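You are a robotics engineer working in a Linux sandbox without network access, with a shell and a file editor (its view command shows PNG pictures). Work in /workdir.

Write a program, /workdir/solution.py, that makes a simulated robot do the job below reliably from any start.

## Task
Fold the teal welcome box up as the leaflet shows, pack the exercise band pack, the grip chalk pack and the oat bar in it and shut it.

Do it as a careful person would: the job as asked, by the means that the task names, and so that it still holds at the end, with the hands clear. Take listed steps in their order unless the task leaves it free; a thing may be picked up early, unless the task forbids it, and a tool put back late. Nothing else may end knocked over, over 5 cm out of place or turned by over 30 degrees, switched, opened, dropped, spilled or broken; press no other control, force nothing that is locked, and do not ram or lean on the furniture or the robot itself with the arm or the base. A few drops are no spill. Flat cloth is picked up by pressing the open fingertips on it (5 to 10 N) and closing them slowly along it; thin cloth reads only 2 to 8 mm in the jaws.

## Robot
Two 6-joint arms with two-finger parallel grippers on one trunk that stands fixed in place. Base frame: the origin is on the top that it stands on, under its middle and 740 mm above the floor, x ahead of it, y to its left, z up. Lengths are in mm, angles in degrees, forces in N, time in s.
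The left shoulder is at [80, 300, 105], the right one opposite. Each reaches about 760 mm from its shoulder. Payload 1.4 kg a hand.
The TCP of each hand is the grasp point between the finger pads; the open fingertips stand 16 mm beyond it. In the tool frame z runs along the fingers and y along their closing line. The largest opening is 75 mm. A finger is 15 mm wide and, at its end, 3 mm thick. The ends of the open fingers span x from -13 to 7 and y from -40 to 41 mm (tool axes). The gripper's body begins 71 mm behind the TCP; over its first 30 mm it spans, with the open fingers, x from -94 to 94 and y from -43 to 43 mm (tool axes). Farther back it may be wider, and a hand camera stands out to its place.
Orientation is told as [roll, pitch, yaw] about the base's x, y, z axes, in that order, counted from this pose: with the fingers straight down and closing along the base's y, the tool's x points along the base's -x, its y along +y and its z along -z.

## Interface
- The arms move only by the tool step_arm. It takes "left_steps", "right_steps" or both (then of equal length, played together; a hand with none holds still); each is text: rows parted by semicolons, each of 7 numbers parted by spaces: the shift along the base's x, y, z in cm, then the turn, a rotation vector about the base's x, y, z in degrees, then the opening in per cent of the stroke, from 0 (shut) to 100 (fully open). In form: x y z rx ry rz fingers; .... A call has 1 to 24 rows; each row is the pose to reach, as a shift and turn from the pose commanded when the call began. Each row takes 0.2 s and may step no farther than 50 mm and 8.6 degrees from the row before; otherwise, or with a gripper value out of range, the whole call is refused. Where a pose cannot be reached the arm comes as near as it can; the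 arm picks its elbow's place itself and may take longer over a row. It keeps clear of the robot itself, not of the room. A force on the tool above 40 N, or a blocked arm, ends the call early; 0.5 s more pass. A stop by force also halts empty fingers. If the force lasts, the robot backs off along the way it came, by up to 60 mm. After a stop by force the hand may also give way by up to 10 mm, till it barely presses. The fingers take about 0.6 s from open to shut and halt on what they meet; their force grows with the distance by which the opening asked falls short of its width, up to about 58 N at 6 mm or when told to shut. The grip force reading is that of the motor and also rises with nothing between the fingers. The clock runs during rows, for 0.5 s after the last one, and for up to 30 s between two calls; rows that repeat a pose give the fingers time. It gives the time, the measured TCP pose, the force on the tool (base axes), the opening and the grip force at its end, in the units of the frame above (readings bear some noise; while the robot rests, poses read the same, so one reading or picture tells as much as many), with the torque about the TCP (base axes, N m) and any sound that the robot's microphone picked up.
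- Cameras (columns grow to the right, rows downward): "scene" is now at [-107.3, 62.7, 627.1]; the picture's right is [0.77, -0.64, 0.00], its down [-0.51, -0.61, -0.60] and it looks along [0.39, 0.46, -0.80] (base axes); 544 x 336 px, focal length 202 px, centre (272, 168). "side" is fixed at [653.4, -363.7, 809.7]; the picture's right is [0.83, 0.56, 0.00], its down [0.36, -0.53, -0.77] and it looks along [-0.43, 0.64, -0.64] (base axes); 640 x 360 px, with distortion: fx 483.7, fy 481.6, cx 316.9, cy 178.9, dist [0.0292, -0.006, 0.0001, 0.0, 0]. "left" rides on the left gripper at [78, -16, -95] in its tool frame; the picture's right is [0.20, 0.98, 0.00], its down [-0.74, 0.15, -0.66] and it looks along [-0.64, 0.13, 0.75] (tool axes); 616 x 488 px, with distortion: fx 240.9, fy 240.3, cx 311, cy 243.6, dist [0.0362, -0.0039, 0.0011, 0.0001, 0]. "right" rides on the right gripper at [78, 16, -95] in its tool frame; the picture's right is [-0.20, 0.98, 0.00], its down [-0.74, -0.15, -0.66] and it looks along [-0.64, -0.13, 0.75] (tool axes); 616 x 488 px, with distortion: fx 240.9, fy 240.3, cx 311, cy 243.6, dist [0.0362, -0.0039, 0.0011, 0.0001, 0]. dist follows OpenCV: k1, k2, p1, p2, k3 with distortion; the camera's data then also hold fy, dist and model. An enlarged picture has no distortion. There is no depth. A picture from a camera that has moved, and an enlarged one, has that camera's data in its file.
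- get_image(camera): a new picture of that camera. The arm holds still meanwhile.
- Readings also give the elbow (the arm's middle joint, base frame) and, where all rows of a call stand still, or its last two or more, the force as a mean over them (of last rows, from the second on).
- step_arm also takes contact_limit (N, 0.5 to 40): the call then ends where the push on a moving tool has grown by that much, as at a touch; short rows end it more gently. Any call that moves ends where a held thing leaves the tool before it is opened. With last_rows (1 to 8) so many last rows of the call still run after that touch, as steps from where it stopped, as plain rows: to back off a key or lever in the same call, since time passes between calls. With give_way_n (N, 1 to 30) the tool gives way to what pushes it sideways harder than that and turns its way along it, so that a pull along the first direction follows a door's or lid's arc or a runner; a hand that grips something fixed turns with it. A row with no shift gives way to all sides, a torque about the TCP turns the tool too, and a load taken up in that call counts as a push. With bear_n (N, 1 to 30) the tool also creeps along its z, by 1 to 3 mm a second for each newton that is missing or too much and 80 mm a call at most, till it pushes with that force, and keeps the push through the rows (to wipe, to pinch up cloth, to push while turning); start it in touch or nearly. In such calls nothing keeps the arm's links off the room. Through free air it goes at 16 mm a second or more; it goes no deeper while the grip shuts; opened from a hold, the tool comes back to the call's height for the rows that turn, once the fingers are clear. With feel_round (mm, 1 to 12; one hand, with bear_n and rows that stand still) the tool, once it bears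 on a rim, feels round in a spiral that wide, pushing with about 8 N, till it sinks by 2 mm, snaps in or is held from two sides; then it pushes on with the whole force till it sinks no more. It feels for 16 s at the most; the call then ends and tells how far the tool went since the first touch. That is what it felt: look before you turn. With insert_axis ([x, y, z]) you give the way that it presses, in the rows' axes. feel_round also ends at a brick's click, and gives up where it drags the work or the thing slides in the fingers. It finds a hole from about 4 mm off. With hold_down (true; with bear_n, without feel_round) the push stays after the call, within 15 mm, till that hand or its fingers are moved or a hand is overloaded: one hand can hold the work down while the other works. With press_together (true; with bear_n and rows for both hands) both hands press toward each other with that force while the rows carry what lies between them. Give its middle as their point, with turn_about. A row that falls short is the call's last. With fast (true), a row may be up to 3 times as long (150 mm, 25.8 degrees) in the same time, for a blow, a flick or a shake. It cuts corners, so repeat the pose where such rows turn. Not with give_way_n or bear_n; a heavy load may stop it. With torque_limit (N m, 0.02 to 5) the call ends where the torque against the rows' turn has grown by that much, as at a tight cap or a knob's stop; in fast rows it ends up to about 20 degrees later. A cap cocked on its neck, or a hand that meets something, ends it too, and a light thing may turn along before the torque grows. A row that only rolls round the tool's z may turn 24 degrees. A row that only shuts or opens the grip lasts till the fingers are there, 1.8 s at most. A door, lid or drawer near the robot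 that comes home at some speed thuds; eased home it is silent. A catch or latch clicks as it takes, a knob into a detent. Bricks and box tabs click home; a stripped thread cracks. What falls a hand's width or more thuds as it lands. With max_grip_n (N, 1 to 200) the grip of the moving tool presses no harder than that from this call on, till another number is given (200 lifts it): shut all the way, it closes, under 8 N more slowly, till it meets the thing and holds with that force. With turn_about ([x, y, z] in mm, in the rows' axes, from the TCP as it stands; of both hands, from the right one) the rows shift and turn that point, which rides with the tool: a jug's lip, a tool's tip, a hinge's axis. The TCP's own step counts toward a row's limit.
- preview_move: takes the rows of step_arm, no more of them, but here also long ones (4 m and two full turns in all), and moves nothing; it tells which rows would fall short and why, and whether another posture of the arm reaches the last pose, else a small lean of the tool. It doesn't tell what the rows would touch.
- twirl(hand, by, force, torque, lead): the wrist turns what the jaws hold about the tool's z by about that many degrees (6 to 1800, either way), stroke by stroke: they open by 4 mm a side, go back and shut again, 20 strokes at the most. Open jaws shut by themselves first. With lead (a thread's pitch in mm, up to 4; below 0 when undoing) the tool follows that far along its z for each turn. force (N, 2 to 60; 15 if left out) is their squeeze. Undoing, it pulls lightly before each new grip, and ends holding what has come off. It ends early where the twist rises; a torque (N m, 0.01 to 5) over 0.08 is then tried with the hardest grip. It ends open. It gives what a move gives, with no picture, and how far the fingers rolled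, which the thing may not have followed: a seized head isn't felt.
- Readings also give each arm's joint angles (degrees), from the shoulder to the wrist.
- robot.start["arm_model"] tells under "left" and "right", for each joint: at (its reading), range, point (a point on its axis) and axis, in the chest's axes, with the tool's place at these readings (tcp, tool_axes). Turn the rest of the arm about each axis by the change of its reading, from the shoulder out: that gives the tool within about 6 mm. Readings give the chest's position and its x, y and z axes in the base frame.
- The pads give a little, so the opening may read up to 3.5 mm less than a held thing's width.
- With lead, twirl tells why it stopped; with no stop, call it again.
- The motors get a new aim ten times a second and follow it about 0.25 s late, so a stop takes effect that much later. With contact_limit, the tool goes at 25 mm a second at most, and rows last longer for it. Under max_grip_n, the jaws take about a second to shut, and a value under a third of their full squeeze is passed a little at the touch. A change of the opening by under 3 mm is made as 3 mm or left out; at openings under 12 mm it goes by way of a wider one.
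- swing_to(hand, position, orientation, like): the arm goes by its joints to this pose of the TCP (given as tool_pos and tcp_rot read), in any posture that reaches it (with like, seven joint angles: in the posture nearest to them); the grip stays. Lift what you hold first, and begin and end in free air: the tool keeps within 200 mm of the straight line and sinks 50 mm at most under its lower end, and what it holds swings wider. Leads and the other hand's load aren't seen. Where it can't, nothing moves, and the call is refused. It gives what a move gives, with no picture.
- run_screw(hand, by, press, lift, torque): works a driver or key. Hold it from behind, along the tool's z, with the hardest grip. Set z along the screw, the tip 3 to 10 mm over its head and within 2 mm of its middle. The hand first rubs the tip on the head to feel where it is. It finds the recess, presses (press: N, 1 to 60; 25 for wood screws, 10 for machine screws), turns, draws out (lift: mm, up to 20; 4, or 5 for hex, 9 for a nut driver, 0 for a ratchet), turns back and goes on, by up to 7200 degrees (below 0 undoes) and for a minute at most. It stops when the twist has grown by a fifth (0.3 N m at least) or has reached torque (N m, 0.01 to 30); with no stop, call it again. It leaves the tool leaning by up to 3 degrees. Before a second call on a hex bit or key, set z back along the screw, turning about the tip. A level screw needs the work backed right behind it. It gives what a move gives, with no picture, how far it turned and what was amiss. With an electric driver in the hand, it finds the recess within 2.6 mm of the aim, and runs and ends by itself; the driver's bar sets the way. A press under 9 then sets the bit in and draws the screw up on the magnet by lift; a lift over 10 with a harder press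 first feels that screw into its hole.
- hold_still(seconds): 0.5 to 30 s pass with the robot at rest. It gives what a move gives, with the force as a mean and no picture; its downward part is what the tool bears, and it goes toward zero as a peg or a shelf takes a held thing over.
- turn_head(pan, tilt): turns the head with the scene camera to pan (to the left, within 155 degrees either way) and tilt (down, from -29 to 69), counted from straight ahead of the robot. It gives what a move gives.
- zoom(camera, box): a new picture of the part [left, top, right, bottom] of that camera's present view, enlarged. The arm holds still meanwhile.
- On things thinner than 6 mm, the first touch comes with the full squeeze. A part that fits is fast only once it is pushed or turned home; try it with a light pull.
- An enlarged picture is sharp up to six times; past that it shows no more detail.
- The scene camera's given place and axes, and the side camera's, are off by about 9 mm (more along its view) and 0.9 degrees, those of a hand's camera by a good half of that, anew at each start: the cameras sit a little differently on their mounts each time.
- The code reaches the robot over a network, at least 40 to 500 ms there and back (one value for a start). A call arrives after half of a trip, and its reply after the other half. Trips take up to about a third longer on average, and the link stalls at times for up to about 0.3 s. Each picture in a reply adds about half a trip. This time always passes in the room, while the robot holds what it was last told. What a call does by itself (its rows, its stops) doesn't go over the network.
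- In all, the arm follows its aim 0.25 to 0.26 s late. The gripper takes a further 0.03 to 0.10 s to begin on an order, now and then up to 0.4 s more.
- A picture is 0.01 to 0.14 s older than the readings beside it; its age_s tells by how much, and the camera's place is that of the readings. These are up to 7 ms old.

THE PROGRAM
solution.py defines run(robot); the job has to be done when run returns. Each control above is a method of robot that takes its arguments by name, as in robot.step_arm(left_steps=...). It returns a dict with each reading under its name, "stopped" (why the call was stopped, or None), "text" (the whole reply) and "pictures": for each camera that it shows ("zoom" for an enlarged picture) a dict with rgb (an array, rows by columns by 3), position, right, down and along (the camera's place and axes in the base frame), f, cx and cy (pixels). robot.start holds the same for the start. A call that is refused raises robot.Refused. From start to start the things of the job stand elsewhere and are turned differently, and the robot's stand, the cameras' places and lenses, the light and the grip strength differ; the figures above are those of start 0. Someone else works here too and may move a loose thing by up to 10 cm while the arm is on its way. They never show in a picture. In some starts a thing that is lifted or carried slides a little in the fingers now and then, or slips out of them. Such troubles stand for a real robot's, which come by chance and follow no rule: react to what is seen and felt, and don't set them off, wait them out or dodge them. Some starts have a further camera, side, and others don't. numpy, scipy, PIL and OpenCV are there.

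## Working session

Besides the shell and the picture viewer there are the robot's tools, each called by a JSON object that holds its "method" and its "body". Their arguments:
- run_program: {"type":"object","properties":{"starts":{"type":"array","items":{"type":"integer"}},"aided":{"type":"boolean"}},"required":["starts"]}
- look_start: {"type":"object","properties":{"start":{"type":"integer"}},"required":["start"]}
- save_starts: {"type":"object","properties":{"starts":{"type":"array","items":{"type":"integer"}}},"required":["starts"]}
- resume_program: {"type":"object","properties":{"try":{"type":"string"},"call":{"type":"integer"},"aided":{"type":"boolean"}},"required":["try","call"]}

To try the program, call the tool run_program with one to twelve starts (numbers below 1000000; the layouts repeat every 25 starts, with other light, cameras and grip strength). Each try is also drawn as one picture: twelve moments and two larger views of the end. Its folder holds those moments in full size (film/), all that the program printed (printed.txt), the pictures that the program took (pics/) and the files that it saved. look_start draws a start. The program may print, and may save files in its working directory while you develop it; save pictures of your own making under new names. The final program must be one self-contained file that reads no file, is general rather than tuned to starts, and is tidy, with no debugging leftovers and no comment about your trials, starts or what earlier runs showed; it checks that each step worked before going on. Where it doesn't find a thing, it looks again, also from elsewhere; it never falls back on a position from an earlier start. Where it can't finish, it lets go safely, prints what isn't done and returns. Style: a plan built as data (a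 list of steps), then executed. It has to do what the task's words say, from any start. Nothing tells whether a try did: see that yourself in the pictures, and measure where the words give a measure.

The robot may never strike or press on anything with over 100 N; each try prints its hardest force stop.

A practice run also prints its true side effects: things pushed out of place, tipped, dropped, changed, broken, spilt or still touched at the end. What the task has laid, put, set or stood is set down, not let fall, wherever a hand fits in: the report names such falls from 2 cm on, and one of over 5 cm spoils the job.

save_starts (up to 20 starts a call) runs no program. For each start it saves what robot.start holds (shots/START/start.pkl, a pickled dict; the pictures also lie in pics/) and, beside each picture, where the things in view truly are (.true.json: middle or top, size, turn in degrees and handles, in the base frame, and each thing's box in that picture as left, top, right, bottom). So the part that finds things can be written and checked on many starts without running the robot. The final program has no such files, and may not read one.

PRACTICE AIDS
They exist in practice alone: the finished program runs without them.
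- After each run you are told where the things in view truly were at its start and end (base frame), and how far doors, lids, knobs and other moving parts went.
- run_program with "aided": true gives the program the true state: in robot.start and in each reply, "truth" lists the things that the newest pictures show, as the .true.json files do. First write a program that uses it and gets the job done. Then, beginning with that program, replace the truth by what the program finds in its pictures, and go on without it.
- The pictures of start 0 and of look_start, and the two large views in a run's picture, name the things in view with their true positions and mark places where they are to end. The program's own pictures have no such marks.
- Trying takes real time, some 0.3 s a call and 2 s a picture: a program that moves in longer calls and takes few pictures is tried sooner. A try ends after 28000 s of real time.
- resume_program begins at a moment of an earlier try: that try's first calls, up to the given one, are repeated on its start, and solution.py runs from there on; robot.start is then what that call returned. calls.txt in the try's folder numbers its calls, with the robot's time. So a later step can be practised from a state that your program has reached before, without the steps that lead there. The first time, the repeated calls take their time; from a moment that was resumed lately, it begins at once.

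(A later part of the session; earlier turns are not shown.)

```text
truly, at the end (base frame, mm): teal welcome box middle [254.0, -10.0, 2.0], turned -90.0 degrees; exercise band pack middle [256.0, -5.0, 12.0], turned -90.0 degrees; teal welcome box inside top [258.0, -10.0, 3.0], turned -90.0 degrees; grip chalk pack middle [255.0, -7.0, 29.0], turned -90.0 degrees; oat bar middle [256.0, -16.0, 45.0], turned -90.0 degrees; teal welcome box right wall top middle [254.0, -96.0, 60.0], turned to 88.0 degrees (shut 90.0, open 0.0); teal welcome box right outer wall middle [254.0, -99.0, 31.0], turned to 89.5 degrees (shut 90.0, open 0.0); teal welcome box right front ear middle [223.0, -96.0, 29.0], turned to 89.5 degrees (shut 90.0, open 0.0); teal welcome box right inner wall middle [254.0, -92.0, 31.0], turned to 91.2 degrees (shut 90.0, open 0.0); teal welcome box right back ear middle [284.0, -95.0, 29.0], turned to 89.5 degrees (shut 90.0, open 0.0); teal welcome box right lid wing middle [255.0, -83.0, 36.0], turned to 101.2 degrees (shut 90.0, open 0.0); teal welcome box left wall top middle [253.0, 75.0, 60.0], turned to 87.9 degrees (shut 90.0, open 0.0); teal welcome box left outer wall middle [253.0, 78.0, 31.0], turned to 89.5 degrees (shut 90.0, open 0.0); teal welcome box left front ear middle [222.0, 74.0, 29.0], turned to 89.5 degrees (shut 90.0, open 0.0); teal welcome box left inner wall middle [253.0, 71.0, 31.0], turned to 91.3 degrees (shut 90.0, open 0.0); teal welcome box left back ear middle [283.0, 75.0, 29.0], turned to 89.5 degrees (shut 90.0, open 0.0)
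truly, parts that move: teal welcome box front wall turns from 90 (shut) to 0 (open) degrees: 0 at the start, 0 to 141.6 on the way, 89.4 at the end; teal welcome box left front ear turns from 90 (shut) to 0 (open) degrees: -0 at the start, -10.8 to 156.3 on the way, 89.5 at the end; teal welcome box right front ear turns from 90 (shut) to 0 (open) degrees: -0 at the start, -10.8 to 157 on the way, 89.5 at the end; teal welcome box left outer wall turns from 90 (shut) to 0 (open) degrees: -0 at the start, -0.7 to 90.5 on the way, 89.5 at the end; teal welcome box right outer wall turns from 90 (shut) to 0 (open) degrees: -0 at the start, -0 to 90.5 on the way, 89.5 at the end; teal welcome box left wall top turns from 90 (shut) to 0 (open) degrees: 0 at the start, -0.1 to 93.2 on the way, 87.9 at the end; teal welcome box right wall top turns from 90 (shut) to 0 (open) degrees: 0 at the start, 0 to 98.3 on the way, 88 at the end; teal welcome box left inner wall turns from 90 (shut) to 0 (open) degrees: 0 at the start, 0 to 107.7 on the way, 91.3 at the end
The box is folded, packed and shut.

start 70: the program ran to its end; ended at 1285 s after 567 calls; force stops 0; side effects: none; picture: runs/075_start70/film.png
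truly, at the start (base frame, mm): teal welcome box middle [200.0, 211.0, 2.0], turned 78.0 degrees; exercise band pack middle [36.0, 607.0, 17.0], turned 81.0 degrees; teal welcome box inside top [196.0, 211.0, 3.0], turned 78.0 degrees; grip chalk pack middle [123.0, 588.0, 17.0], turned 78.0 degrees; oat bar middle [206.0, 569.0, 16.0], turned 74.0 degrees; teal welcome box right front ear middle [303.0, 299.0, 2.0], turned to -0.0 degrees (shut 90.0, open 0.0); teal welcome box front wall middle [281.0, 193.0, 2.0], turned to 0.0 degrees (shut 90.0, open 0.0); teal welcome box right outer wall middle [225.0, 325.0, 2.0], turned to -0.0 degrees (shut 90.0, open 0.0); teal welcome box right wall top middle [232.0, 357.0, 2.0], turned to 0.0 degrees (shut 90.0, open 0.0); teal welcome box right inner wall middle [239.0, 388.0, 2.0], turned to 0.0 degrees (shut 90.0, open 0.0); teal welcome box left front ear middle [257.0, 87.0, 2.0], turned to -0.0 degrees (shut 90.0, open 0.0); teal welcome box right back ear middle [144.0, 334.0, 2.0], turned to 0.0 degrees (shut 90.0, open 0.0); teal welcome box back wall middle [119.0, 228.0, 2.0], turned to -0.0 degrees (shut 90.0, open 0.0); teal welcome box left outer wall middle [175.0, 96.0, 2.0], turned to -0.0 degrees (shut 90.0, open 0.0); teal welcome box left wall top middle [169.0, 64.0, 2.0], turned to 0.0 degrees (shut 90.0, open 0.0); teal welcome box right lid wing middle [60.0, 342.0, 2.0], turned to 0.0 degrees (shut 90.0, open 0.0)
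truly, at the end (base frame, mm): teal welcome box middle [251.0, -12.0, 2.0], turned -90.0 degrees; exercise band pack middle [251.0, 2.0, 12.0], turned -90.0 degrees; teal welcome box inside top [255.0, -12.0, 3.0], turned -90.0 degrees; grip chalk pack middle [251.0, -1.0, 29.0], turned -90.0 degrees; oat bar middle [251.0, -7.0, 45.0], turned -90.0 degrees; teal welcome box right wall top middle [251.0, -97.0, 60.0], turned to 88.8 degrees (shut 90.0, open 0.0); teal welcome box right outer wall middle [251.0, -100.0, 31.0], turned to 89.5 degrees (shut 90.0, open 0.0); teal welcome box right front ear middle [221.0, -97.0, 29.0], turned to 89.5 degrees (shut 90.0, open 0.0); teal welcome box right inner wall middle [251.0, -93.0, 31.0], turned to 90.4 degrees (shut 90.0, open 0.0); teal welcome box right back ear middle [281.0, -97.0, 29.0], turned to 89.5 degrees (shut 90.0, open 0.0); teal welcome box right lid wing middle [252.0, -85.0, 36.0], turned to 99.9 degrees (shut 90.0, open 0.0); teal welcome box left wall top middle [251.0, 74.0, 60.0], turned to 87.9 degrees (shut 90.0, open 0.0); teal welcome box left outer wall middle [251.0, 77.0, 31.0], turned to 89.5 degrees (shut 90.0, open 0.0); teal welcome box left front ear middle [220.0, 73.0, 29.0], turned to 89.5 degrees (shut 90.0, open 0.0); teal welcome box left inner wall middle [251.0, 70.0, 31.0], turned to 91.4 degrees (shut 90.0, open 0.0); teal welcome box left back ear middle [281.0, 74.0, 29.0], turned to 89.5 degrees (shut 90.0, open 0.0)
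truly, parts that move: teal welcome box right front ear turns from 90 (shut) to 0 (open) degrees: -0 at the start, -8.9 to 156.8 on the way, 89.5 at the end; teal welcome box front wall turns from 90 (shut) to 0 (open) degrees: 0 at the start, 0 to 140.7 on the way, 89.4 at the end; teal welcome box right outer wall turns from 90 (shut) to 0 (open) degrees: -0 at the start, -0 to 90.5 on the way, 89.5 at the end; teal welcome box right wall top turns from 90 (shut) to 0 (open) degrees: 0 at the start, 0 to 98.3 on the way, 88.8 at the end; teal welcome box right inner wall turns from 90 (shut) to 0 (open) degrees: 0 at the start, 0 to 107.9 on the way, 90.4 at the end; teal welcome box left front ear turns from 90 (shut) to 0 (open) degrees: -0 at the start, -8.9 to 157.8 on the way, 89.5 at the end; teal welcome box right back ear turns from 90 (shut) to 0 (open) degrees: 0 at the start, 0 to 158.2 on the way, 89.5 at the end; teal welcome box back wall turns from 90 (shut) to 0 (open) degrees: -0 at the start, -0.1 to 133.4 on the way, 91 at the end
The box is folded, packed and shut.

start 71: the program ran to its end; ended at 1440 s after 570 calls; force stops 0; side effects: none; picture: runs/075_start71/film.png
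truly, at the start (base frame, mm): teal welcome box middle [233.0, 217.0, 2.0], turned 74.0 degrees; exercise band pack middle [37.0, 510.0, 17.0], turned 103.0 degrees; teal welcome box inside top [229.0, 218.0, 3.0], turned 74.0 degrees; grip chalk pack middle [126.0, 525.0, 17.0], turned 99.0 degrees; oat bar middle [210.0, 538.0, 16.0], turned 96.0 degrees; teal welcome box right front ear middle [341.0, 299.0, 2.0], turned to -0.0 degrees (shut 90.0, open 0.0); teal welcome box front wall middle [313.0, 195.0, 2.0], turned to 0.0 degrees (shut 90.0, open 0.0); teal welcome box right outer wall middle [265.0, 330.0, 2.0], turned to -0.0 degrees (shut 90.0, open 0.0); teal welcome box right wall top middle [274.0, 361.0, 2.0], turned to 0.0 degrees (shut 90.0, open 0.0); teal welcome box right inner wall middle [283.0, 392.0, 2.0], turned to 0.0 degrees (shut 90.0, open 0.0); teal welcome box right back ear middle [184.0, 344.0, 2.0], turned to 0.0 degrees (shut 90.0, open 0.0); teal welcome box left front ear middle [282.0, 90.0, 2.0], turned to -0.0 degrees (shut 90.0, open 0.0); teal welcome box back wall middle [153.0, 240.0, 2.0], turned to -0.0 degrees (shut 90.0, open 0.0); teal welcome box left outer wall middle [201.0, 104.0, 2.0], turned to -0.0 degrees (shut 90.0, open 0.0); teal welcome box left wall top middle [192.0, 73.0, 2.0], turned to 0.0 degrees (shut 90.0, open 0.0); teal welcome box right lid wing middle [101.0, 357.0, 2.0], turned to 0.0 degrees (shut 90.0, open 0.0)
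truly, at the end (base frame, mm): teal welcome box middle [249.0, -2.0, 2.0], turned -89.0 degrees; exercise band pack middle [252.0, 2.0, 12.0], turned -90.0 degrees; teal welcome box inside top [253.0, -2.0, 3.0], turned -89.0 degrees; grip chalk pack middle [253.0, 4.0, 29.0], turned -89.0 degrees; oat bar middle [251.0, 1.0, 45.0], turned -89.0 degrees; welcome box board middle [131.0, 525.0, 4.0], turned 99.0 degrees; teal welcome box right wall top middle [250.0, -87.0, 60.0], turned to 89.6 degrees (shut 90.0, open 0.0); teal welcome box right outer wall middle [250.0, -91.0, 31.0], turned to 89.5 degrees (shut 90.0, open 0.0); teal welcome box left wall top middle [248.0, 83.0, 60.0], turned to 87.4 degrees (shut 90.0, open 0.0); teal welcome box right front ear middle [219.0, -88.0, 29.0], turned to 89.5 degrees (shut 90.0, open 0.0); teal welcome box left outer wall middle [248.0, 86.0, 31.0], turned to 89.5 degrees (shut 90.0, open 0.0); teal welcome box right inner wall middle [250.0, -84.0, 31.0], turned to 89.7 degrees (shut 90.0, open 0.0); teal welcome box right back ear middle [280.0, -87.0, 29.0], turned to 89.5 degrees (shut 90.0, open 0.0); teal welcome box left front ear middle [217.0, 83.0, 29.0], turned to 89.5 degrees (shut 90.0, open 0.0); teal welcome box left back ear middle [278.0, 83.0, 29.0], turned to 89.5 degrees (shut 90.0, open 0.0); teal welcome box left inner wall middle [248.0, 79.0, 31.0], turned to 91.8 degrees (shut 90.0, open 0.0)
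truly, parts that move: teal welcome box right front ear turns from 90 (shut) to 0 (open) degrees: -0 at the start, -7.9 to 157.1 on the way, 89.5 at the end; teal welcome box front wall turns from 90 (shut) to 0 (open) degrees: 0 at the start, 0 to 140.3 on the way, 89.3 at the end; teal welcome box right outer wall turns from 90 (shut) to 0 (open) degrees: -0 at the start, -0 to 90.5 on the way, 89.5 at the end; teal welcome box right wall top turns from 90 (shut) to 0 (open) degrees: 0 at the start, 0 to 98.2 on the way, 89.6 at the end; teal welcome box right inner wall turns from 90 (shut) to 0 (open) degrees: 0 at the start, 0 to 105.9 on the way, 89.7 at the end; teal welcome box right back ear turns from 90 (shut) to 0 (open) degrees: 0 at the start, 0 to 159 on the way, 89.5 at the end; teal welcome box left front ear turns from 90 (shut) to 0 (open) degrees: -0 at the start, -7.9 to 154.2 on the way, 89.5 at the end; teal welcome box back wall turns from 90 (shut) to 0 (open) degrees: -0 at the start, -0.1 to 133.9 on the way, 91 at the end
The box is folded, packed and shut.

start 72: the program ran to its end; ended at 1622 s after 712 calls; force stops 0; side effects: none; picture: runs/075_start72/film.png
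truly, at the start (base frame, mm): teal welcome box middle [249.0, 231.0, 2.0], turned 77.0 degrees; exercise band pack middle [18.0, 621.0, 17.0], turned 74.0 degrees; teal welcome box inside top [245.0, 232.0, 3.0], turned 77.0 degrees; grip chalk pack middle [103.0, 591.0, 17.0], turned 71.0 degrees; oat bar middle [183.0, 563.0, 16.0], turned 67.0 degrees; teal welcome box right front ear middle [353.0, 319.0, 2.0], turned to -0.0 degrees (shut 90.0, open 0.0); teal welcome box front wall middle [329.0, 213.0, 2.0], turned to -0.0 degrees (shut 90.0, open 0.0); teal welcome box right outer wall middle [275.0, 346.0, 2.0], turned to -0.0 degrees (shut 90.0, open 0.0); teal welcome box right wall top middle [282.0, 377.0, 2.0], turned to 0.0 degrees (shut 90.0, open 0.0); teal welcome box right inner wall middle [290.0, 408.0, 2.0], turned to 0.0 degrees (shut 90.0, open 0.0); teal welcome box left front ear middle [304.0, 107.0, 2.0], turned to -0.0 degrees (shut 90.0, open 0.0); teal welcome box right back ear middle [194.0, 355.0, 2.0], turned to 0.0 degrees (shut 90.0, open 0.0); teal welcome box back wall middle [168.0, 250.0, 2.0], turned to -0.0 degrees (shut 90.0, open 0.0); teal welcome box left outer wall middle [222.0, 117.0, 2.0], turned to -0.0 degrees (shut 90.0, open 0.0); teal welcome box left wall top middle [215.0, 85.0, 2.0], turned to 0.0 degrees (shut 90.0, open 0.0); teal welcome box left back ear middle [145.0, 144.0, 2.0], turned to 0.0 degrees (shut 90.0, open 0.0)
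truly, at the end (base frame, mm): teal welcome box middle [247.0, -6.0, 2.0], turned -90.0 degrees; exercise band pack middle [227.0, 138.0, 9.0], turned -90.0 degrees; teal welcome box inside top [251.0, -6.0, 3.0], turned -90.0 degrees; grip chalk pack middle [252.0, -6.0, 12.0], turned -91.0 degrees; oat bar middle [252.0, -6.0, 28.0], turned -88.0 degrees; teal welcome box right wall top middle [247.0, -92.0, 60.0], turned to 90.2 degrees (shut 90.0, open 0.0); teal welcome box right outer wall middle [247.0, -95.0, 31.0], turned to 89.5 degrees (shut 90.0, open 0.0); teal welcome box right front ear middle [216.0, -91.0, 29.0], turned to 89.5 degrees (shut 90.0, open 0.0); teal welcome box right inner wall middle [247.0, -88.0, 31.0], turned to 89.1 degrees (shut 90.0, open 0.0); teal welcome box right back ear middle [276.0, -92.0, 29.0], turned to 89.7 degrees (shut 90.0, open 0.0); teal welcome box left wall top middle [247.0, 79.0, 60.0], turned to 86.6 degrees (shut 90.0, open 0.0); teal welcome box left outer wall middle [247.0, 82.0, 31.0], turned to 89.5 degrees (shut 90.0, open 0.0); teal welcome box left front ear middle [217.0, 79.0, 29.0], turned to 89.5 degrees (shut 90.0, open 0.0); teal welcome box right lid wing middle [247.0, -79.0, 37.0], turned to 103.2 degrees (shut 90.0, open 0.0); teal welcome box left inner wall middle [247.0, 75.0, 31.0], turned to 92.7 degrees (shut 90.0, open 0.0); teal welcome box left back ear middle [277.0, 79.0, 29.0], turned to 89.5 degrees (shut 90.0, open 0.0)
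truly, parts that move: teal welcome box right front ear turns from 90 (shut) to 0 (open) degrees: -0 at the start, -8.3 to 157.2 on the way, 89.5 at the end; teal welcome box front wall turns from 90 (shut) to 0 (open) degrees: -0 at the start, -0 to 140.5 on the way, 89.3 at the end; teal welcome box right outer wall turns from 90 (shut) to 0 (open) degrees: -0 at the start, -0 to 90.6 on the way, 89.5 at the end; teal welcome box right wall top turns from 90 (shut) to 0 (open) degrees: 0 at the start, 0 to 98.1 on the way, 90.2 at the end; teal welcome box right inner wall turns from 90 (shut) to 0 (open) degrees: 0 at the start, 0 to 107.3 on the way, 89.1 at the end; teal welcome box left front ear turns from 90 (shut) to 0 (open) degrees: -0 at the start, -8.3 to 154 on the way, 89.5 at the end; teal welcome box right back ear turns from 90 (shut) to 0 (open) degrees: 0 at the start, -0.3 to 162.6 on the way, 89.7 at the end; teal welcome box back wall turns from 90 (shut) to 0 (open) degrees: -0 at the start, -0 to 134.4 on the way, 91.1 at the end
Could not pack the exercise band pack: the exercise band pack does not get to the box.
Could not pack the exercise band pack: the exercise band pack does not get to the box.
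Could not pack the exercise band pack: the exercise band pack does not get to the box.
Could not pack the exercise band pack: the exercise band pack does not lie flat in the box.
The box is folded, packed and shut.

start 73: the program ran to its end; ended at 1265 s after 565 calls; force stops 0; side effects: none; picture: runs/075_start73/film.png
truly, at the start (base frame, mm): teal welcome box middle [213.0, 221.0, 2.0], turned 84.0 degrees; exercise band pack middle [46.0, 562.0, 17.0], turned 98.0 degrees; teal welcome box inside top [209.0, 222.0, 3.0], turned 84.0 degrees; grip chalk pack middle [136.0, 569.0, 17.0], turned 95.0 degrees; oat bar middle [221.0, 575.0, 16.0], turned 91.0 degrees; teal welcome box right front ear middle [305.0, 321.0, 2.0], turned to -0.0 degrees (shut 90.0, open 0.0); teal welcome box front wall middle [295.0, 213.0, 2.0], turned to 0.0 degrees (shut 90.0, open 0.0); teal welcome box right outer wall middle [225.0, 338.0, 2.0], turned to -0.0 degrees (shut 90.0, open 0.0); teal welcome box right wall top middle [228.0, 370.0, 2.0], turned to 0.0 degrees (shut 90.0, open 0.0); teal welcome box right inner wall middle [231.0, 402.0, 2.0], turned to 0.0 degrees (shut 90.0, open 0.0); teal welcome box left front ear middle [283.0, 105.0, 2.0], turned to -0.0 degrees (shut 90.0, open 0.0); teal welcome box right back ear middle [143.0, 338.0, 2.0], turned to 0.0 degrees (shut 90.0, open 0.0); teal welcome box left outer wall middle [201.0, 104.0, 2.0], turned to -0.0 degrees (shut 90.0, open 0.0); teal welcome box back wall middle [130.0, 230.0, 2.0], turned to -0.0 degrees (shut 90.0, open 0.0); teal welcome box left wall top middle [197.0, 72.0, 2.0], turned to 0.0 degrees (shut 90.0, open 0.0); teal welcome box left inner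 wall middle [194.0, 41.0, 2.0], turned to 0.0 degrees (shut 90.0, open 0.0)
truly, at the end (base frame, mm): teal welcome box middle [249.0, 0.0, 2.0], turned -91.0 degrees; exercise band pack middle [251.0, 4.0, 12.0], turned -91.0 degrees; teal welcome box inside top [253.0, 0.0, 3.0], turned -91.0 degrees; grip chalk pack middle [251.0, 9.0, 29.0], turned -91.0 degrees; oat bar middle [253.0, 2.0, 45.0], turned -91.0 degrees; teal welcome box right wall top middle [248.0, -86.0, 59.0], turned to 92.6 degrees (shut 90.0, open 0.0); teal welcome box right outer wall middle [248.0, -89.0, 31.0], turned to 89.5 degrees (shut 90.0, open 0.0); teal welcome box left wall top middle [251.0, 85.0, 60.0], turned to 88.6 degrees (shut 90.0, open 0.0); teal welcome box left outer wall middle [251.0, 88.0, 31.0], turned to 89.5 degrees (shut 90.0, open 0.0); teal welcome box right front ear middle [217.0, -85.0, 29.0], turned to 89.5 degrees (shut 90.0, open 0.0); teal welcome box right back ear middle [278.0, -86.0, 29.0], turned to 89.5 degrees (shut 90.0, open 0.0); teal welcome box left front ear middle [220.0, 85.0, 29.0], turned to 89.5 degrees (shut 90.0, open 0.0); teal welcome box right inner wall middle [248.0, -82.0, 31.0], turned to 86.7 degrees (shut 90.0, open 0.0); teal welcome box left inner wall middle [250.0, 81.0, 31.0], turned to 90.7 degrees (shut 90.0, open 0.0); teal welcome box left back ear middle [280.0, 84.0, 29.0], turned to 89.5 degrees (shut 90.0, open 0.0); welcome box board middle [141.0, 569.0, 4.0], turned 94.0 degrees
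truly, parts that move: teal welcome box right front ear turns from 90 (shut) to 0 (open) degrees: -0 at the start, -8.6 to 158.1 on the way, 89.5 at the end; teal welcome box front wall turns from 90 (shut) to 0 (open) degrees: 0 at the start, 0 to 140.6 on the way, 89.4 at the end; teal welcome box right outer wall turns from 90 (shut) to 0 (open) degrees: -0 at the start, -0 to 90.5 on the way, 89.5 at the end; teal welcome box right wall top turns from 90 (shut) to 0 (open) degrees: 0 at the start, 0 to 98.4 on the way, 92.6 at the end; teal welcome box right inner wall turns from 90 (shut) to 0 (open) degrees: 0 at the start, 0 to 102.1 on the way, 86.7 at the end; teal welcome box left front ear turns from 90 (shut) to 0 (open) degrees: -0 at the start, -8.6 to 155.6 on the way, 89.5 at the end; teal welcome box right back ear turns from 90 (shut) to 0 (open) degrees: 0 at the start, 0 to 156.5 on the way, 89.5 at the end; teal welcome box left outer wall turns from 90 (shut) to 0 (open) degrees: -0 at the start, -0.6 to 90.6 on the way, 89.5 at the end
The box is folded, packed and shut.

start 74: the program ran to its end; ended at 1385 s after 566 calls; force stops 0; side effects: none; picture: runs/075_start74/film.png
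truly, at the start (base frame, mm): teal welcome box middle [213.0, 224.0, 2.0], turned 107.0 degrees; exercise band pack middle [8.0, 506.0, 17.0], turned 107.0 degrees; teal welcome box inside top [209.0, 223.0, 3.0], turned 107.0 degrees; grip chalk pack middle [96.0, 527.0, 17.0], turned 103.0 degrees; oat bar middle [178.0, 546.0, 16.0], turned 100.0 degrees; teal welcome box front wall middle [292.0, 247.0, 2.0], turned to 0.0 degrees (shut 90.0, open 0.0); teal welcome box right front ear middle [260.0, 351.0, 2.0], turned to -0.0 degrees (shut 90.0, open 0.0); teal welcome box left front ear middle [322.0, 143.0, 2.0], turned to -0.0 degrees (shut 90.0, open 0.0); teal welcome box right outer wall middle [179.0, 336.0, 2.0], turned to -0.0 degrees (shut 90.0, open 0.0); teal welcome box left outer wall middle [246.0, 111.0, 2.0], turned to -0.0 degrees (shut 90.0, open 0.0); teal welcome box right wall top middle [170.0, 367.0, 2.0], turned to 0.0 degrees (shut 90.0, open 0.0); teal welcome box left wall top middle [255.0, 80.0, 2.0], turned to 0.0 degrees (shut 90.0, open 0.0); teal welcome box right inner wall middle [161.0, 398.0, 2.0], turned to 0.0 degrees (shut 90.0, open 0.0); teal welcome box left inner wall middle [264.0, 50.0, 2.0], turned to 0.0 degrees (shut 90.0, open 0.0); teal welcome box back wall middle [133.0, 200.0, 2.0], turned to -0.0 degrees (shut 90.0, open 0.0); teal welcome box right back ear middle [104.0, 305.0, 2.0], turned to 0.0 degrees (shut 90.0, open 0.0)
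truly, at the end (base frame, mm): teal welcome box middle [251.0, -3.0, 2.0], turned -88.0 degrees; exercise band pack middle [253.0, -4.0, 12.0], turned -87.0 degrees; teal welcome box inside top [255.0, -2.0, 3.0], turned -88.0 degrees; grip chalk pack middle [254.0, -2.0, 29.0], turned -88.0 degrees; oat bar middle [251.0, 6.0, 45.0], turned -89.0 degrees; welcome box board middle [101.0, 528.0, 4.0], turned 103.0 degrees; teal welcome box left wall top middle [248.0, 83.0, 60.0], turned to 86.7 degrees (shut 90.0, open 0.0); teal welcome box right wall top middle [253.0, -88.0, 60.0], turned to 89.8 degrees (shut 90.0, open 0.0); teal welcome box left outer wall middle [248.0, 86.0, 31.0], turned to 89.5 degrees (shut 90.0, open 0.0); teal welcome box right outer wall middle [253.0, -91.0, 31.0], turned to 89.5 degrees (shut 90.0, open 0.0); teal welcome box right front ear middle [222.0, -88.0, 29.0], turned to 89.5 degrees (shut 90.0, open 0.0); teal welcome box left front ear middle [218.0, 82.0, 29.0], turned to 89.5 degrees (shut 90.0, open 0.0); teal welcome box left back ear middle [278.0, 83.0, 29.0], turned to 89.5 degrees (shut 90.0, open 0.0); teal welcome box left inner wall middle [249.0, 79.0, 31.0], turned to 92.6 degrees (shut 90.0, open 0.0); teal welcome box right inner wall middle [253.0, -84.0, 31.0], turned to 89.5 degrees (shut 90.0, open 0.0); teal welcome box right back ear middle [283.0, -87.0, 29.0], turned to 89.7 degrees (shut 90.0, open 0.0)
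truly, parts that move: teal welcome box front wall turns from 90 (shut) to 0 (open) degrees: 0 at the start, 0 to 140.1 on the way, 89.2 at the end; teal welcome box right front ear turns from 90 (shut) to 0 (open) degrees: -0 at the start, -7.6 to 157.3 on the way, 89.5 at the end; teal welcome box left front ear turns from 90 (shut) to 0 (open) degrees: -0 at the start, -7.6 to 157 on the way, 89.5 at the end; teal welcome box right outer wall turns from 90 (shut) to 0 (open) degrees: -0 at the start, -0 to 90.6 on the way, 89.5 at the end; teal welcome box left outer wall turns from 90 (shut) to 0 (open) degrees: -0 at the start, -0.6 to 90.6 on the way, 89.5 at the end; teal welcome box right wall top turns from 90 (shut) to 0 (open) degrees: 0 at the start, 0 to 98.2 on the way, 89.8 at the end; teal welcome box left wall top turns from 90 (shut) to 0 (open) degrees: 0 at the start, 0 to 92.6 on the way, 86.7 at the end; teal welcome box right inner wall turns from 90 (shut) to 0 (open) degrees: 0 at the start, 0 to 104.9 on the way, 89.5 at the end
The box is folded, packed and shut.

start 75: the program ran to its end; ended at 1332 s after 569 calls; force stops 0; side effects: none; picture: runs/075_start75/film.png
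truly, at the start (base frame, mm): teal welcome box middle [217.0, 220.0, 2.0], turned 87.0 degrees; exercise band pack middle [54.0, 572.0, 17.0], turned 91.0 degrees; teal welcome box inside top [213.0, 220.0, 3.0], turned 87.0 degrees; grip chalk pack middle [143.0, 567.0, 17.0], turned 87.0 degrees; oat bar middle [228.0, 563.0, 16.0], turned 84.0 degrees; teal welcome box right front ear middle [304.0, 323.0, 2.0], turned to -0.0 degrees (shut 90.0, open 0.0); teal welcome box front wall middle [299.0, 215.0, 2.0], turned to 0.0 degrees (shut 90.0, open 0.0); teal welcome box right outer wall middle [223.0, 337.0, 2.0], turned to -0.0 degrees (shut 90.0, open 0.0); teal welcome box right wall top middle [225.0, 369.0, 2.0], turned to 0.0 degrees (shut 90.0, open 0.0); teal welcome box right inner wall middle [227.0, 401.0, 2.0], turned to 0.0 degrees (shut 90.0, open 0.0); teal welcome box left front ear middle [292.0, 106.0, 2.0], turned to -0.0 degrees (shut 90.0, open 0.0); teal welcome box right back ear middle [141.0, 333.0, 2.0], turned to 0.0 degrees (shut 90.0, open 0.0); teal welcome box left outer wall middle [210.0, 102.0, 2.0], turned to -0.0 degrees (shut 90.0, open 0.0); teal welcome box back wall middle [133.0, 225.0, 2.0], turned to -0.0 degrees (shut 90.0, open 0.0); teal welcome box left wall top middle [208.0, 70.0, 2.0], turned to 0.0 degrees (shut 90.0, open 0.0); teal welcome box left inner wall middle [206.0, 38.0, 2.0], turned to 0.0 degrees (shut 90.0, open 0.0)
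truly, at the end (base frame, mm): teal welcome box middle [249.0, -4.0, 2.0], turned -90.0 degrees; exercise band pack middle [251.0, 2.0, 12.0], turned -90.0 degrees; teal welcome box inside top [253.0, -4.0, 3.0], turned -90.0 degrees; grip chalk pack middle [250.0, 9.0, 29.0], turned -90.0 degrees; oat bar middle [252.0, 3.0, 45.0], turned -90.0 degrees; teal welcome box right wall top middle [249.0, -89.0, 60.0], turned to 89.0 degrees (shut 90.0, open 0.0); teal welcome box right outer wall middle [249.0, -93.0, 31.0], turned to 89.5 degrees (shut 90.0, open 0.0); teal welcome box left wall top middle [249.0, 81.0, 60.0], turned to 87.3 degrees (shut 90.0, open 0.0); teal welcome box right front ear middle [219.0, -89.0, 29.0], turned to 90.0 degrees (shut 90.0, open 0.0); teal welcome box left outer wall middle [249.0, 84.0, 31.0], turned to 89.5 degrees (shut 90.0, open 0.0); teal welcome box right inner wall middle [249.0, -85.0, 31.0], turned to 90.3 degrees (shut 90.0, open 0.0); teal welcome box right back ear middle [279.0, -89.0, 29.0], turned to 90.1 degrees (shut 90.0, open 0.0); teal welcome box left front ear middle [219.0, 81.0, 29.0], turned to 89.5 degrees (shut 90.0, open 0.0); welcome box board middle [149.0, 567.0, 4.0], turned 87.0 degrees; teal welcome box left inner wall middle [249.0, 77.0, 31.0], turned to 92.0 degrees (shut 90.0, open 0.0); teal welcome box left back ear middle [279.0, 81.0, 29.0], turned to 89.5 degrees (shut 90.0, open 0.0)
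truly, parts that move: teal welcome box right front ear turns from 90 (shut) to 0 (open) degrees: -0 at the start, -13.2 to 158.9 on the way, 90 at the end; teal welcome box front wall turns from 90 (shut) to 0 (open) degrees: 0 at the start, 0 to 142.7 on the way, 89.4 at the end; teal welcome box right outer wall turns from 90 (shut) to 0 (open) degrees: -0 at the start, -0 to 90.5 on the way, 89.5 at the end; teal welcome box right wall top turns from 90 (shut) to 0 (open) degrees: 0 at the start, 0 to 98.2 on the way, 89 at the end; teal welcome box right inner wall turns from 90 (shut) to 0 (open) degrees: 0 at the start, 0 to 106.1 on the way, 90.3 at the end; teal welcome box left front ear turns from 90 (shut) to 0 (open) degrees: -0 at the start, -13.2 to 157.7 on the way, 89.5 at the end; teal welcome box right back ear turns from 90 (shut) to 0 (open) degrees: 0 at the start, -0.1 to 158.2 on the way, 90.1 at the end; teal welcome box left outer wall turns from 90 (shut) to 0 (open) degrees: -0 at the start, -0.4 to 90.7 on the way, 89.5 at the end
The box is folded, packed and shut.
```

```bash
cd /workdir; cat tools/pick.py; ls runs/075_start72/pics | tail -75 | tr '\n' ' '; sed -n 365,520p runs/075_start72/calls.txt | awk '{printf "%s:%s:%s ", $1,$2,$4}'
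```

```text
import sys,glob
from PIL import Image, ImageDraw
# pick.py cols width run_start:nums ...
cols,W=int(sys.argv[1]),int(sys.argv[2]); fs=[]
for a in sys.argv[3:]:
    r,ns=a.split(':'); r=r.replace('_','_start')
    for n in ns.split(','): fs+=[(a.split(':')[0]+' '+n,f) for f in sorted(glob.glob(f'/workdir/runs/{r}/pics/{int(n):03d}_*.png'))]
ims=[Image.open(f).convert('RGB') for _,f in fs]; ims=[i.resize((W,int(i.height*W/i.width)),Image.LANCZOS) for i in ims]
rows=[ims[i:i+cols] for i in range(0,len(ims),cols)]
im=Image.new('RGB',(W*min(cols,len(ims)),sum(max(i.height for i in r) for r in rows))); y=k=0
for r in rows:
    for j,i in enumerate(r): ImageDraw.Draw(i).text((3,3),fs[k][0],fill=(255,255,0)); k+=1; im.paste(i,(j*W,y))
    y+=max(i.height for i in r)
im.save('/workdir/tmp/m.png'); print(len(fs),im.size)
528_left.png 530_left.json 530_left.png 532_left.json 532_left.png 534_left.json 534_left.png 536_left.json 536_left.png 538_left.json 538_left.png 540_left.json 540_left.png 542_left.json 542_left.png 549_left.json 549_left.png 554_zoom.json 554_zoom.png 564_zoom.json 564_zoom.png 567_left.json 567_left.png 581_left.json 581_left.png 588_zoom.json 588_zoom.png 591_left.json 591_left.png 604_left.json 604_left.png 605_zoom.json 605_zoom.png 609_left.json 609_left.png 611_left.json 611_left.png 615_left.json 615_left.png 621_zoom.json 621_zoom.png 632_left.json 632_left.png 633_zoom.json 633_zoom.png 636_left.json 636_left.png 638_left.json 638_left.png 643_left.json 643_left.png 649_zoom.json 649_zoom.png 660_left.json 660_left.png 664_zoom.json 664_zoom.png 672_zoom.json 672_zoom.png 680_zoom.json 680_zoom.png 696_zoom.json 696_zoom.png 699_zoom.json 699_zoom.png 706_zoom.json 706_zoom.png 722_zoom.json 722_zoom.png 738_zoom.json 738_zoom.png 745_zoom.json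 745_zoom.png 769_left.json 769_left.png 365:798.9:step_arm 366:800.7:step_arm 367:802.7:step_arm 368:804.7:step_arm 369:806.3:step_arm 370:808.0:step_arm 371:809.6:step_arm 372:810.6:step_arm 373:811.9:step_arm 374:813.2:step_arm 375:814.5:step_arm 376:816.1:step_arm 377:817.5:step_arm 378:818.8:step_arm 379:820.4:step_arm 380:821.6:step_arm 381:823.3:step_arm 382:824.5:step_arm 383:826.5:step_arm 384:828.3:step_arm 385:830.5:step_arm 386:832.4:step_arm 387:837.5:step_arm 388:841.2:step_arm 389:841.3:zoom 390:847.6:step_arm 391:851.6:step_arm 392:852.9:step_arm 393:854.1:step_arm 394:855.3:step_arm 395:856.7:step_arm 396:857.9:step_arm 397:859.1:step_arm 398:860.7:step_arm 399:862.8:step_arm 400:862.9:zoom 401:863.4:zoom 402:867.8:step_arm 403:867.9:get_image 404:871.9:step_arm 405:872.0:get_image 406:875.0:step_arm 407:876.2:step_arm 408:877.4:step_arm 409:879.4:step_arm 410:879.5:get_image 411:882.1:step_arm 412:884.1:step_arm 413:885.7:step_arm 414:891.1:step_arm 415:892.8:step_arm 416:892.9:zoom 417:894.7:step_arm 418:895.7:step_arm 419:897.1:step_arm 420:901.3:step_arm 421:902.8:step_arm 422:904.6:step_arm 423:906.4:step_arm 424:911.6:step_arm 425:912.4:swing_to 426:913.9:step_arm 427:914.0:zoom 428:920.3:step_arm 429:920.4:get_image 430:926.0:step_arm 431:926.8:swing_to 432:929.4:step_arm 433:932.3:step_arm 434:937.1:step_arm 435:939.7:step_arm 436:942.0:step_arm 437:942.1:zoom 438:946.5:step_arm 439:946.6:get_image 440:950.3:step_arm 441:950.4:get_image 442:955.3:step_arm 443:955.4:get_image 444:960.0:step_arm 445:960.1:get_image 446:963.8:step_arm 447:963.9:get_image 448:968.7:step_arm 449:968.8:get_image 450:975.1:step_arm 451:975.2:get_image 452:981.7:step_arm 453:981.8:get_image 454:985.9:step_arm 455:988.0:step_arm 456:988.1:get_image 457:990.7:step_arm 458:992.7:step_arm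 459:994.3:step_arm 460:995.8:step_arm 461:995.9:zoom 462:997.3:step_arm 463:1001.0:step_arm 464:1002.4:step_arm 465:1004.2:step_arm 466:1005.5:step_arm 467:1011.1:step_arm 468:1011.9:swing_to 469:1013.4:step_arm 470:1013.5:zoom 471:1048.0:step_arm 472:1048.1:get_image 473:1055.8:step_arm 474:1057.0:step_arm 475:1057.1:get_image 476:1060.6:step_arm 477:1060.7:get_image 478:1065.4:step_arm 479:1065.5:get_image 480:1070.3:step_arm 481:1070.4:get_image 482:1074.5:step_arm 483:1074.7:get_image 484:1079.7:step_arm 485:1079.8:get_image 486:1086.5:step_arm 487:1086.6:get_image 488:1091.2:step_arm 489:1091.3:get_image 490:1098.0:step_arm 491:1098.1:get_image 492:1102.5:step_arm 493:1103.8:step_arm 494:1105.0:step_arm 495:1106.2:step_arm 496:1108.2:step_arm 497:1108.3:get_image 498:1111.0:step_arm 499:1113.6:step_arm 500:1115.2:step_arm 501:1116.6:step_arm 502:1116.7:zoom 503:1118.6:step_arm 504:1119.4:step_arm 505:1123.6:step_arm 506:1125.0:step_arm 507:1126.8:step_arm 508:1128.1:step_arm 509:1134.1:step_arm 510:1134.9:swing_to 511:1140.6:step_arm 512:1140.7:zoom 513:1148.3:step_arm 514:1149.3:step_arm 515:1149.4:get_image 516:1153.8:step_arm 517:1155.4:step_arm 518:1159.8:step_arm 519:1161.8:step_arm 520:1163.1:step_arm 
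```

View /workdir/runs/075_start72/film.png

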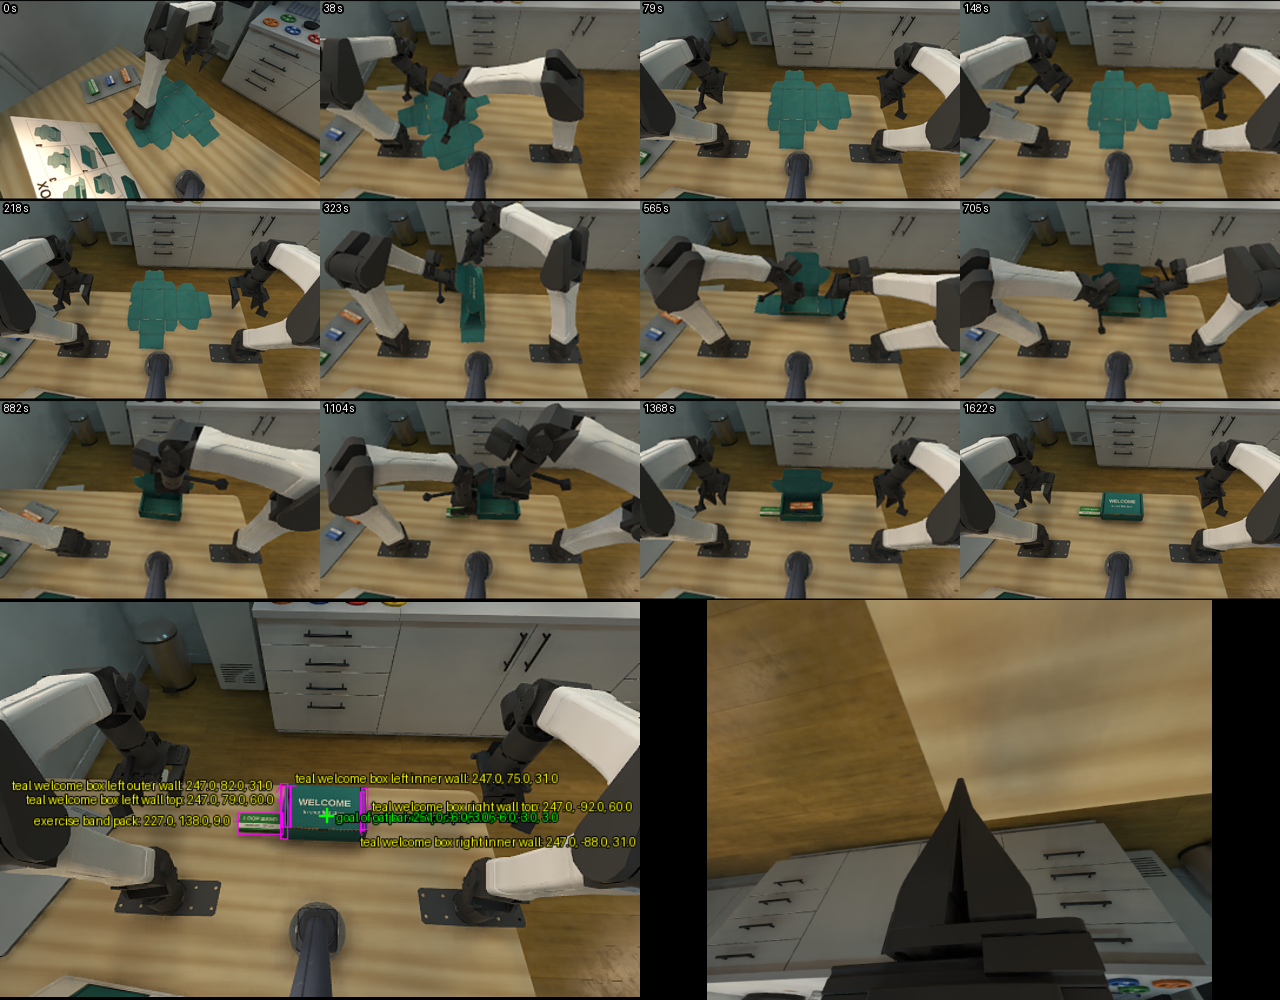

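```bash
cd /workdir && sed -n '396,399p;417,426p' runs/075_start72/calls.txt | cut -c1-260; ls runs/075_start72; ls runs/075_start72/pics | grep png | awk -F_ '$1>=395 && $1<=592' | tr '\n' ' '
```

```text
396 857.9 s step_arm
397 859.1 s step_arm
398 860.7 s step_arm
399 862.8 s step_arm
417 894.7 s step_arm
418 895.7 s step_arm
419 897.1 s step_arm
420 901.3 s step_arm
421 902.8 s step_arm
422 904.6 s step_arm
423 906.4 s step_arm
424 911.6 s step_arm
425 912.4 s swing_to
426 913.9 s step_arm
calls.txt
film
film.png
pics
printed.txt
solution.py
399_zoom.png 436_zoom.png 447_zoom.png 448_zoom.png 450_left.png 452_left.png 457_left.png 464_zoom.png 475_zoom.png 477_left.png 486_zoom.png 488_left.png 490_left.png 492_left.png 494_left.png 496_left.png 498_left.png 500_left.png 503_left.png 506_left.png 511_zoom.png 520_zoom.png 523_left.png 526_left.png 528_left.png 530_left.png 532_left.png 534_left.png 536_left.png 538_left.png 540_left.png 542_left.png 549_left.png 554_zoom.png 564_zoom.png 567_left.png 581_left.png 588_zoom.png 591_left.png 
```

```bash
cd /workdir && python3 tools/pick.py 4 380 075_72:399,436,447,448,464,475,511,520,554,564,567,581,588,591
```

```text
14 (1520, 1070)
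```

View /workdir/tmp/m.png

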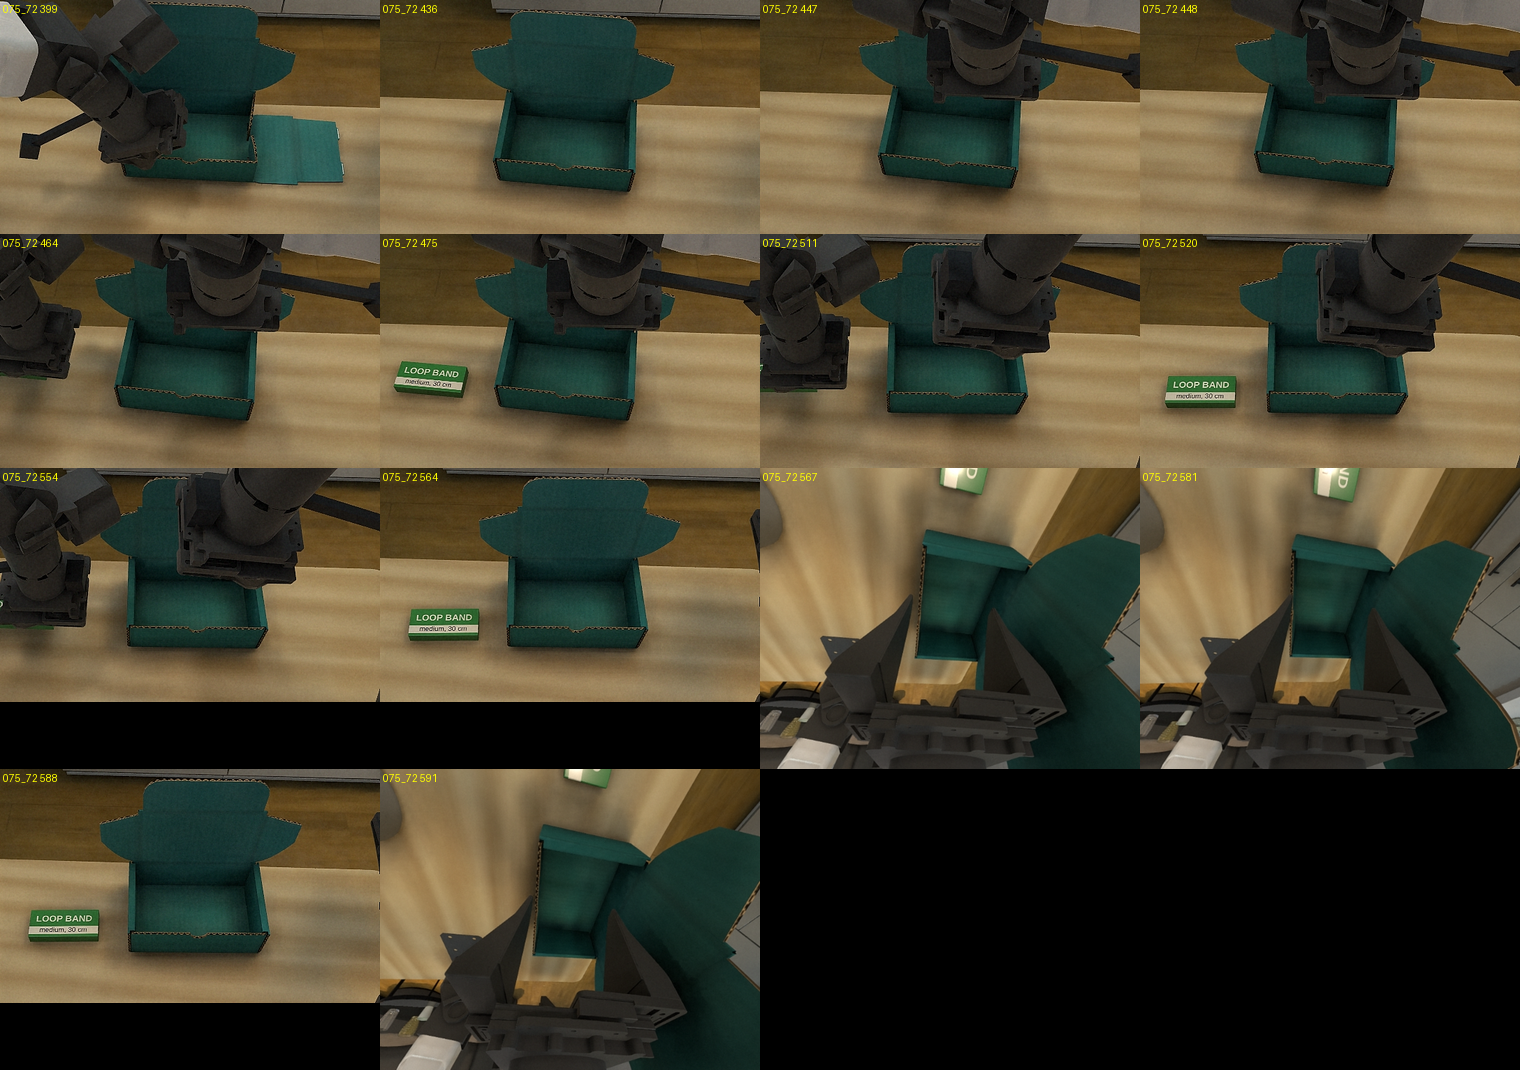

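```bash
cd /workdir && cat > solution.py <<'EOF'
def run(robot):
    print(robot.start["text"][:1800]); print(robot.start["stopped"])
EOF
cat > tmp/hue.py <<'EOF'
import cv2,numpy as np,glob
from PIL import Image
def hsv(f,box):
    im=np.array(Image.open(f).convert('RGB')).astype(np.float32)/255
    p=im[box[1]:box[3],box[0]:box[2]]; h=cv2.cvtColor(cv2.GaussianBlur(p,(0,0),1),cv2.COLOR_RGB2HSV).reshape(-1,3)
    return 'h %s s %.2f v %.2f'%(np.percentile(h[:,0],[5,50,95]).round(),np.median(h[:,1]),np.median(h[:,2]))
f='/workdir/runs/075_start72/pics/567_left.png'
print('floor',hsv(f,(275,160,340,250)),'| lid',hsv(f,(430,170,540,260)),'| wall top',hsv(f,(290,118,400,135)),'| pack',hsv(f,(340,25,356,40)))
EOF
python3 tmp/hue.py
```

```text
floor h [154. 160. 163.] s 0.53 v 0.23 | lid h [159. 163. 165.] s 0.53 v 0.20 | wall top h [ 41. 167. 169.] s 0.57 v 0.28 | pack h [ 90.  97. 104.] s 0.37 v 0.53
```

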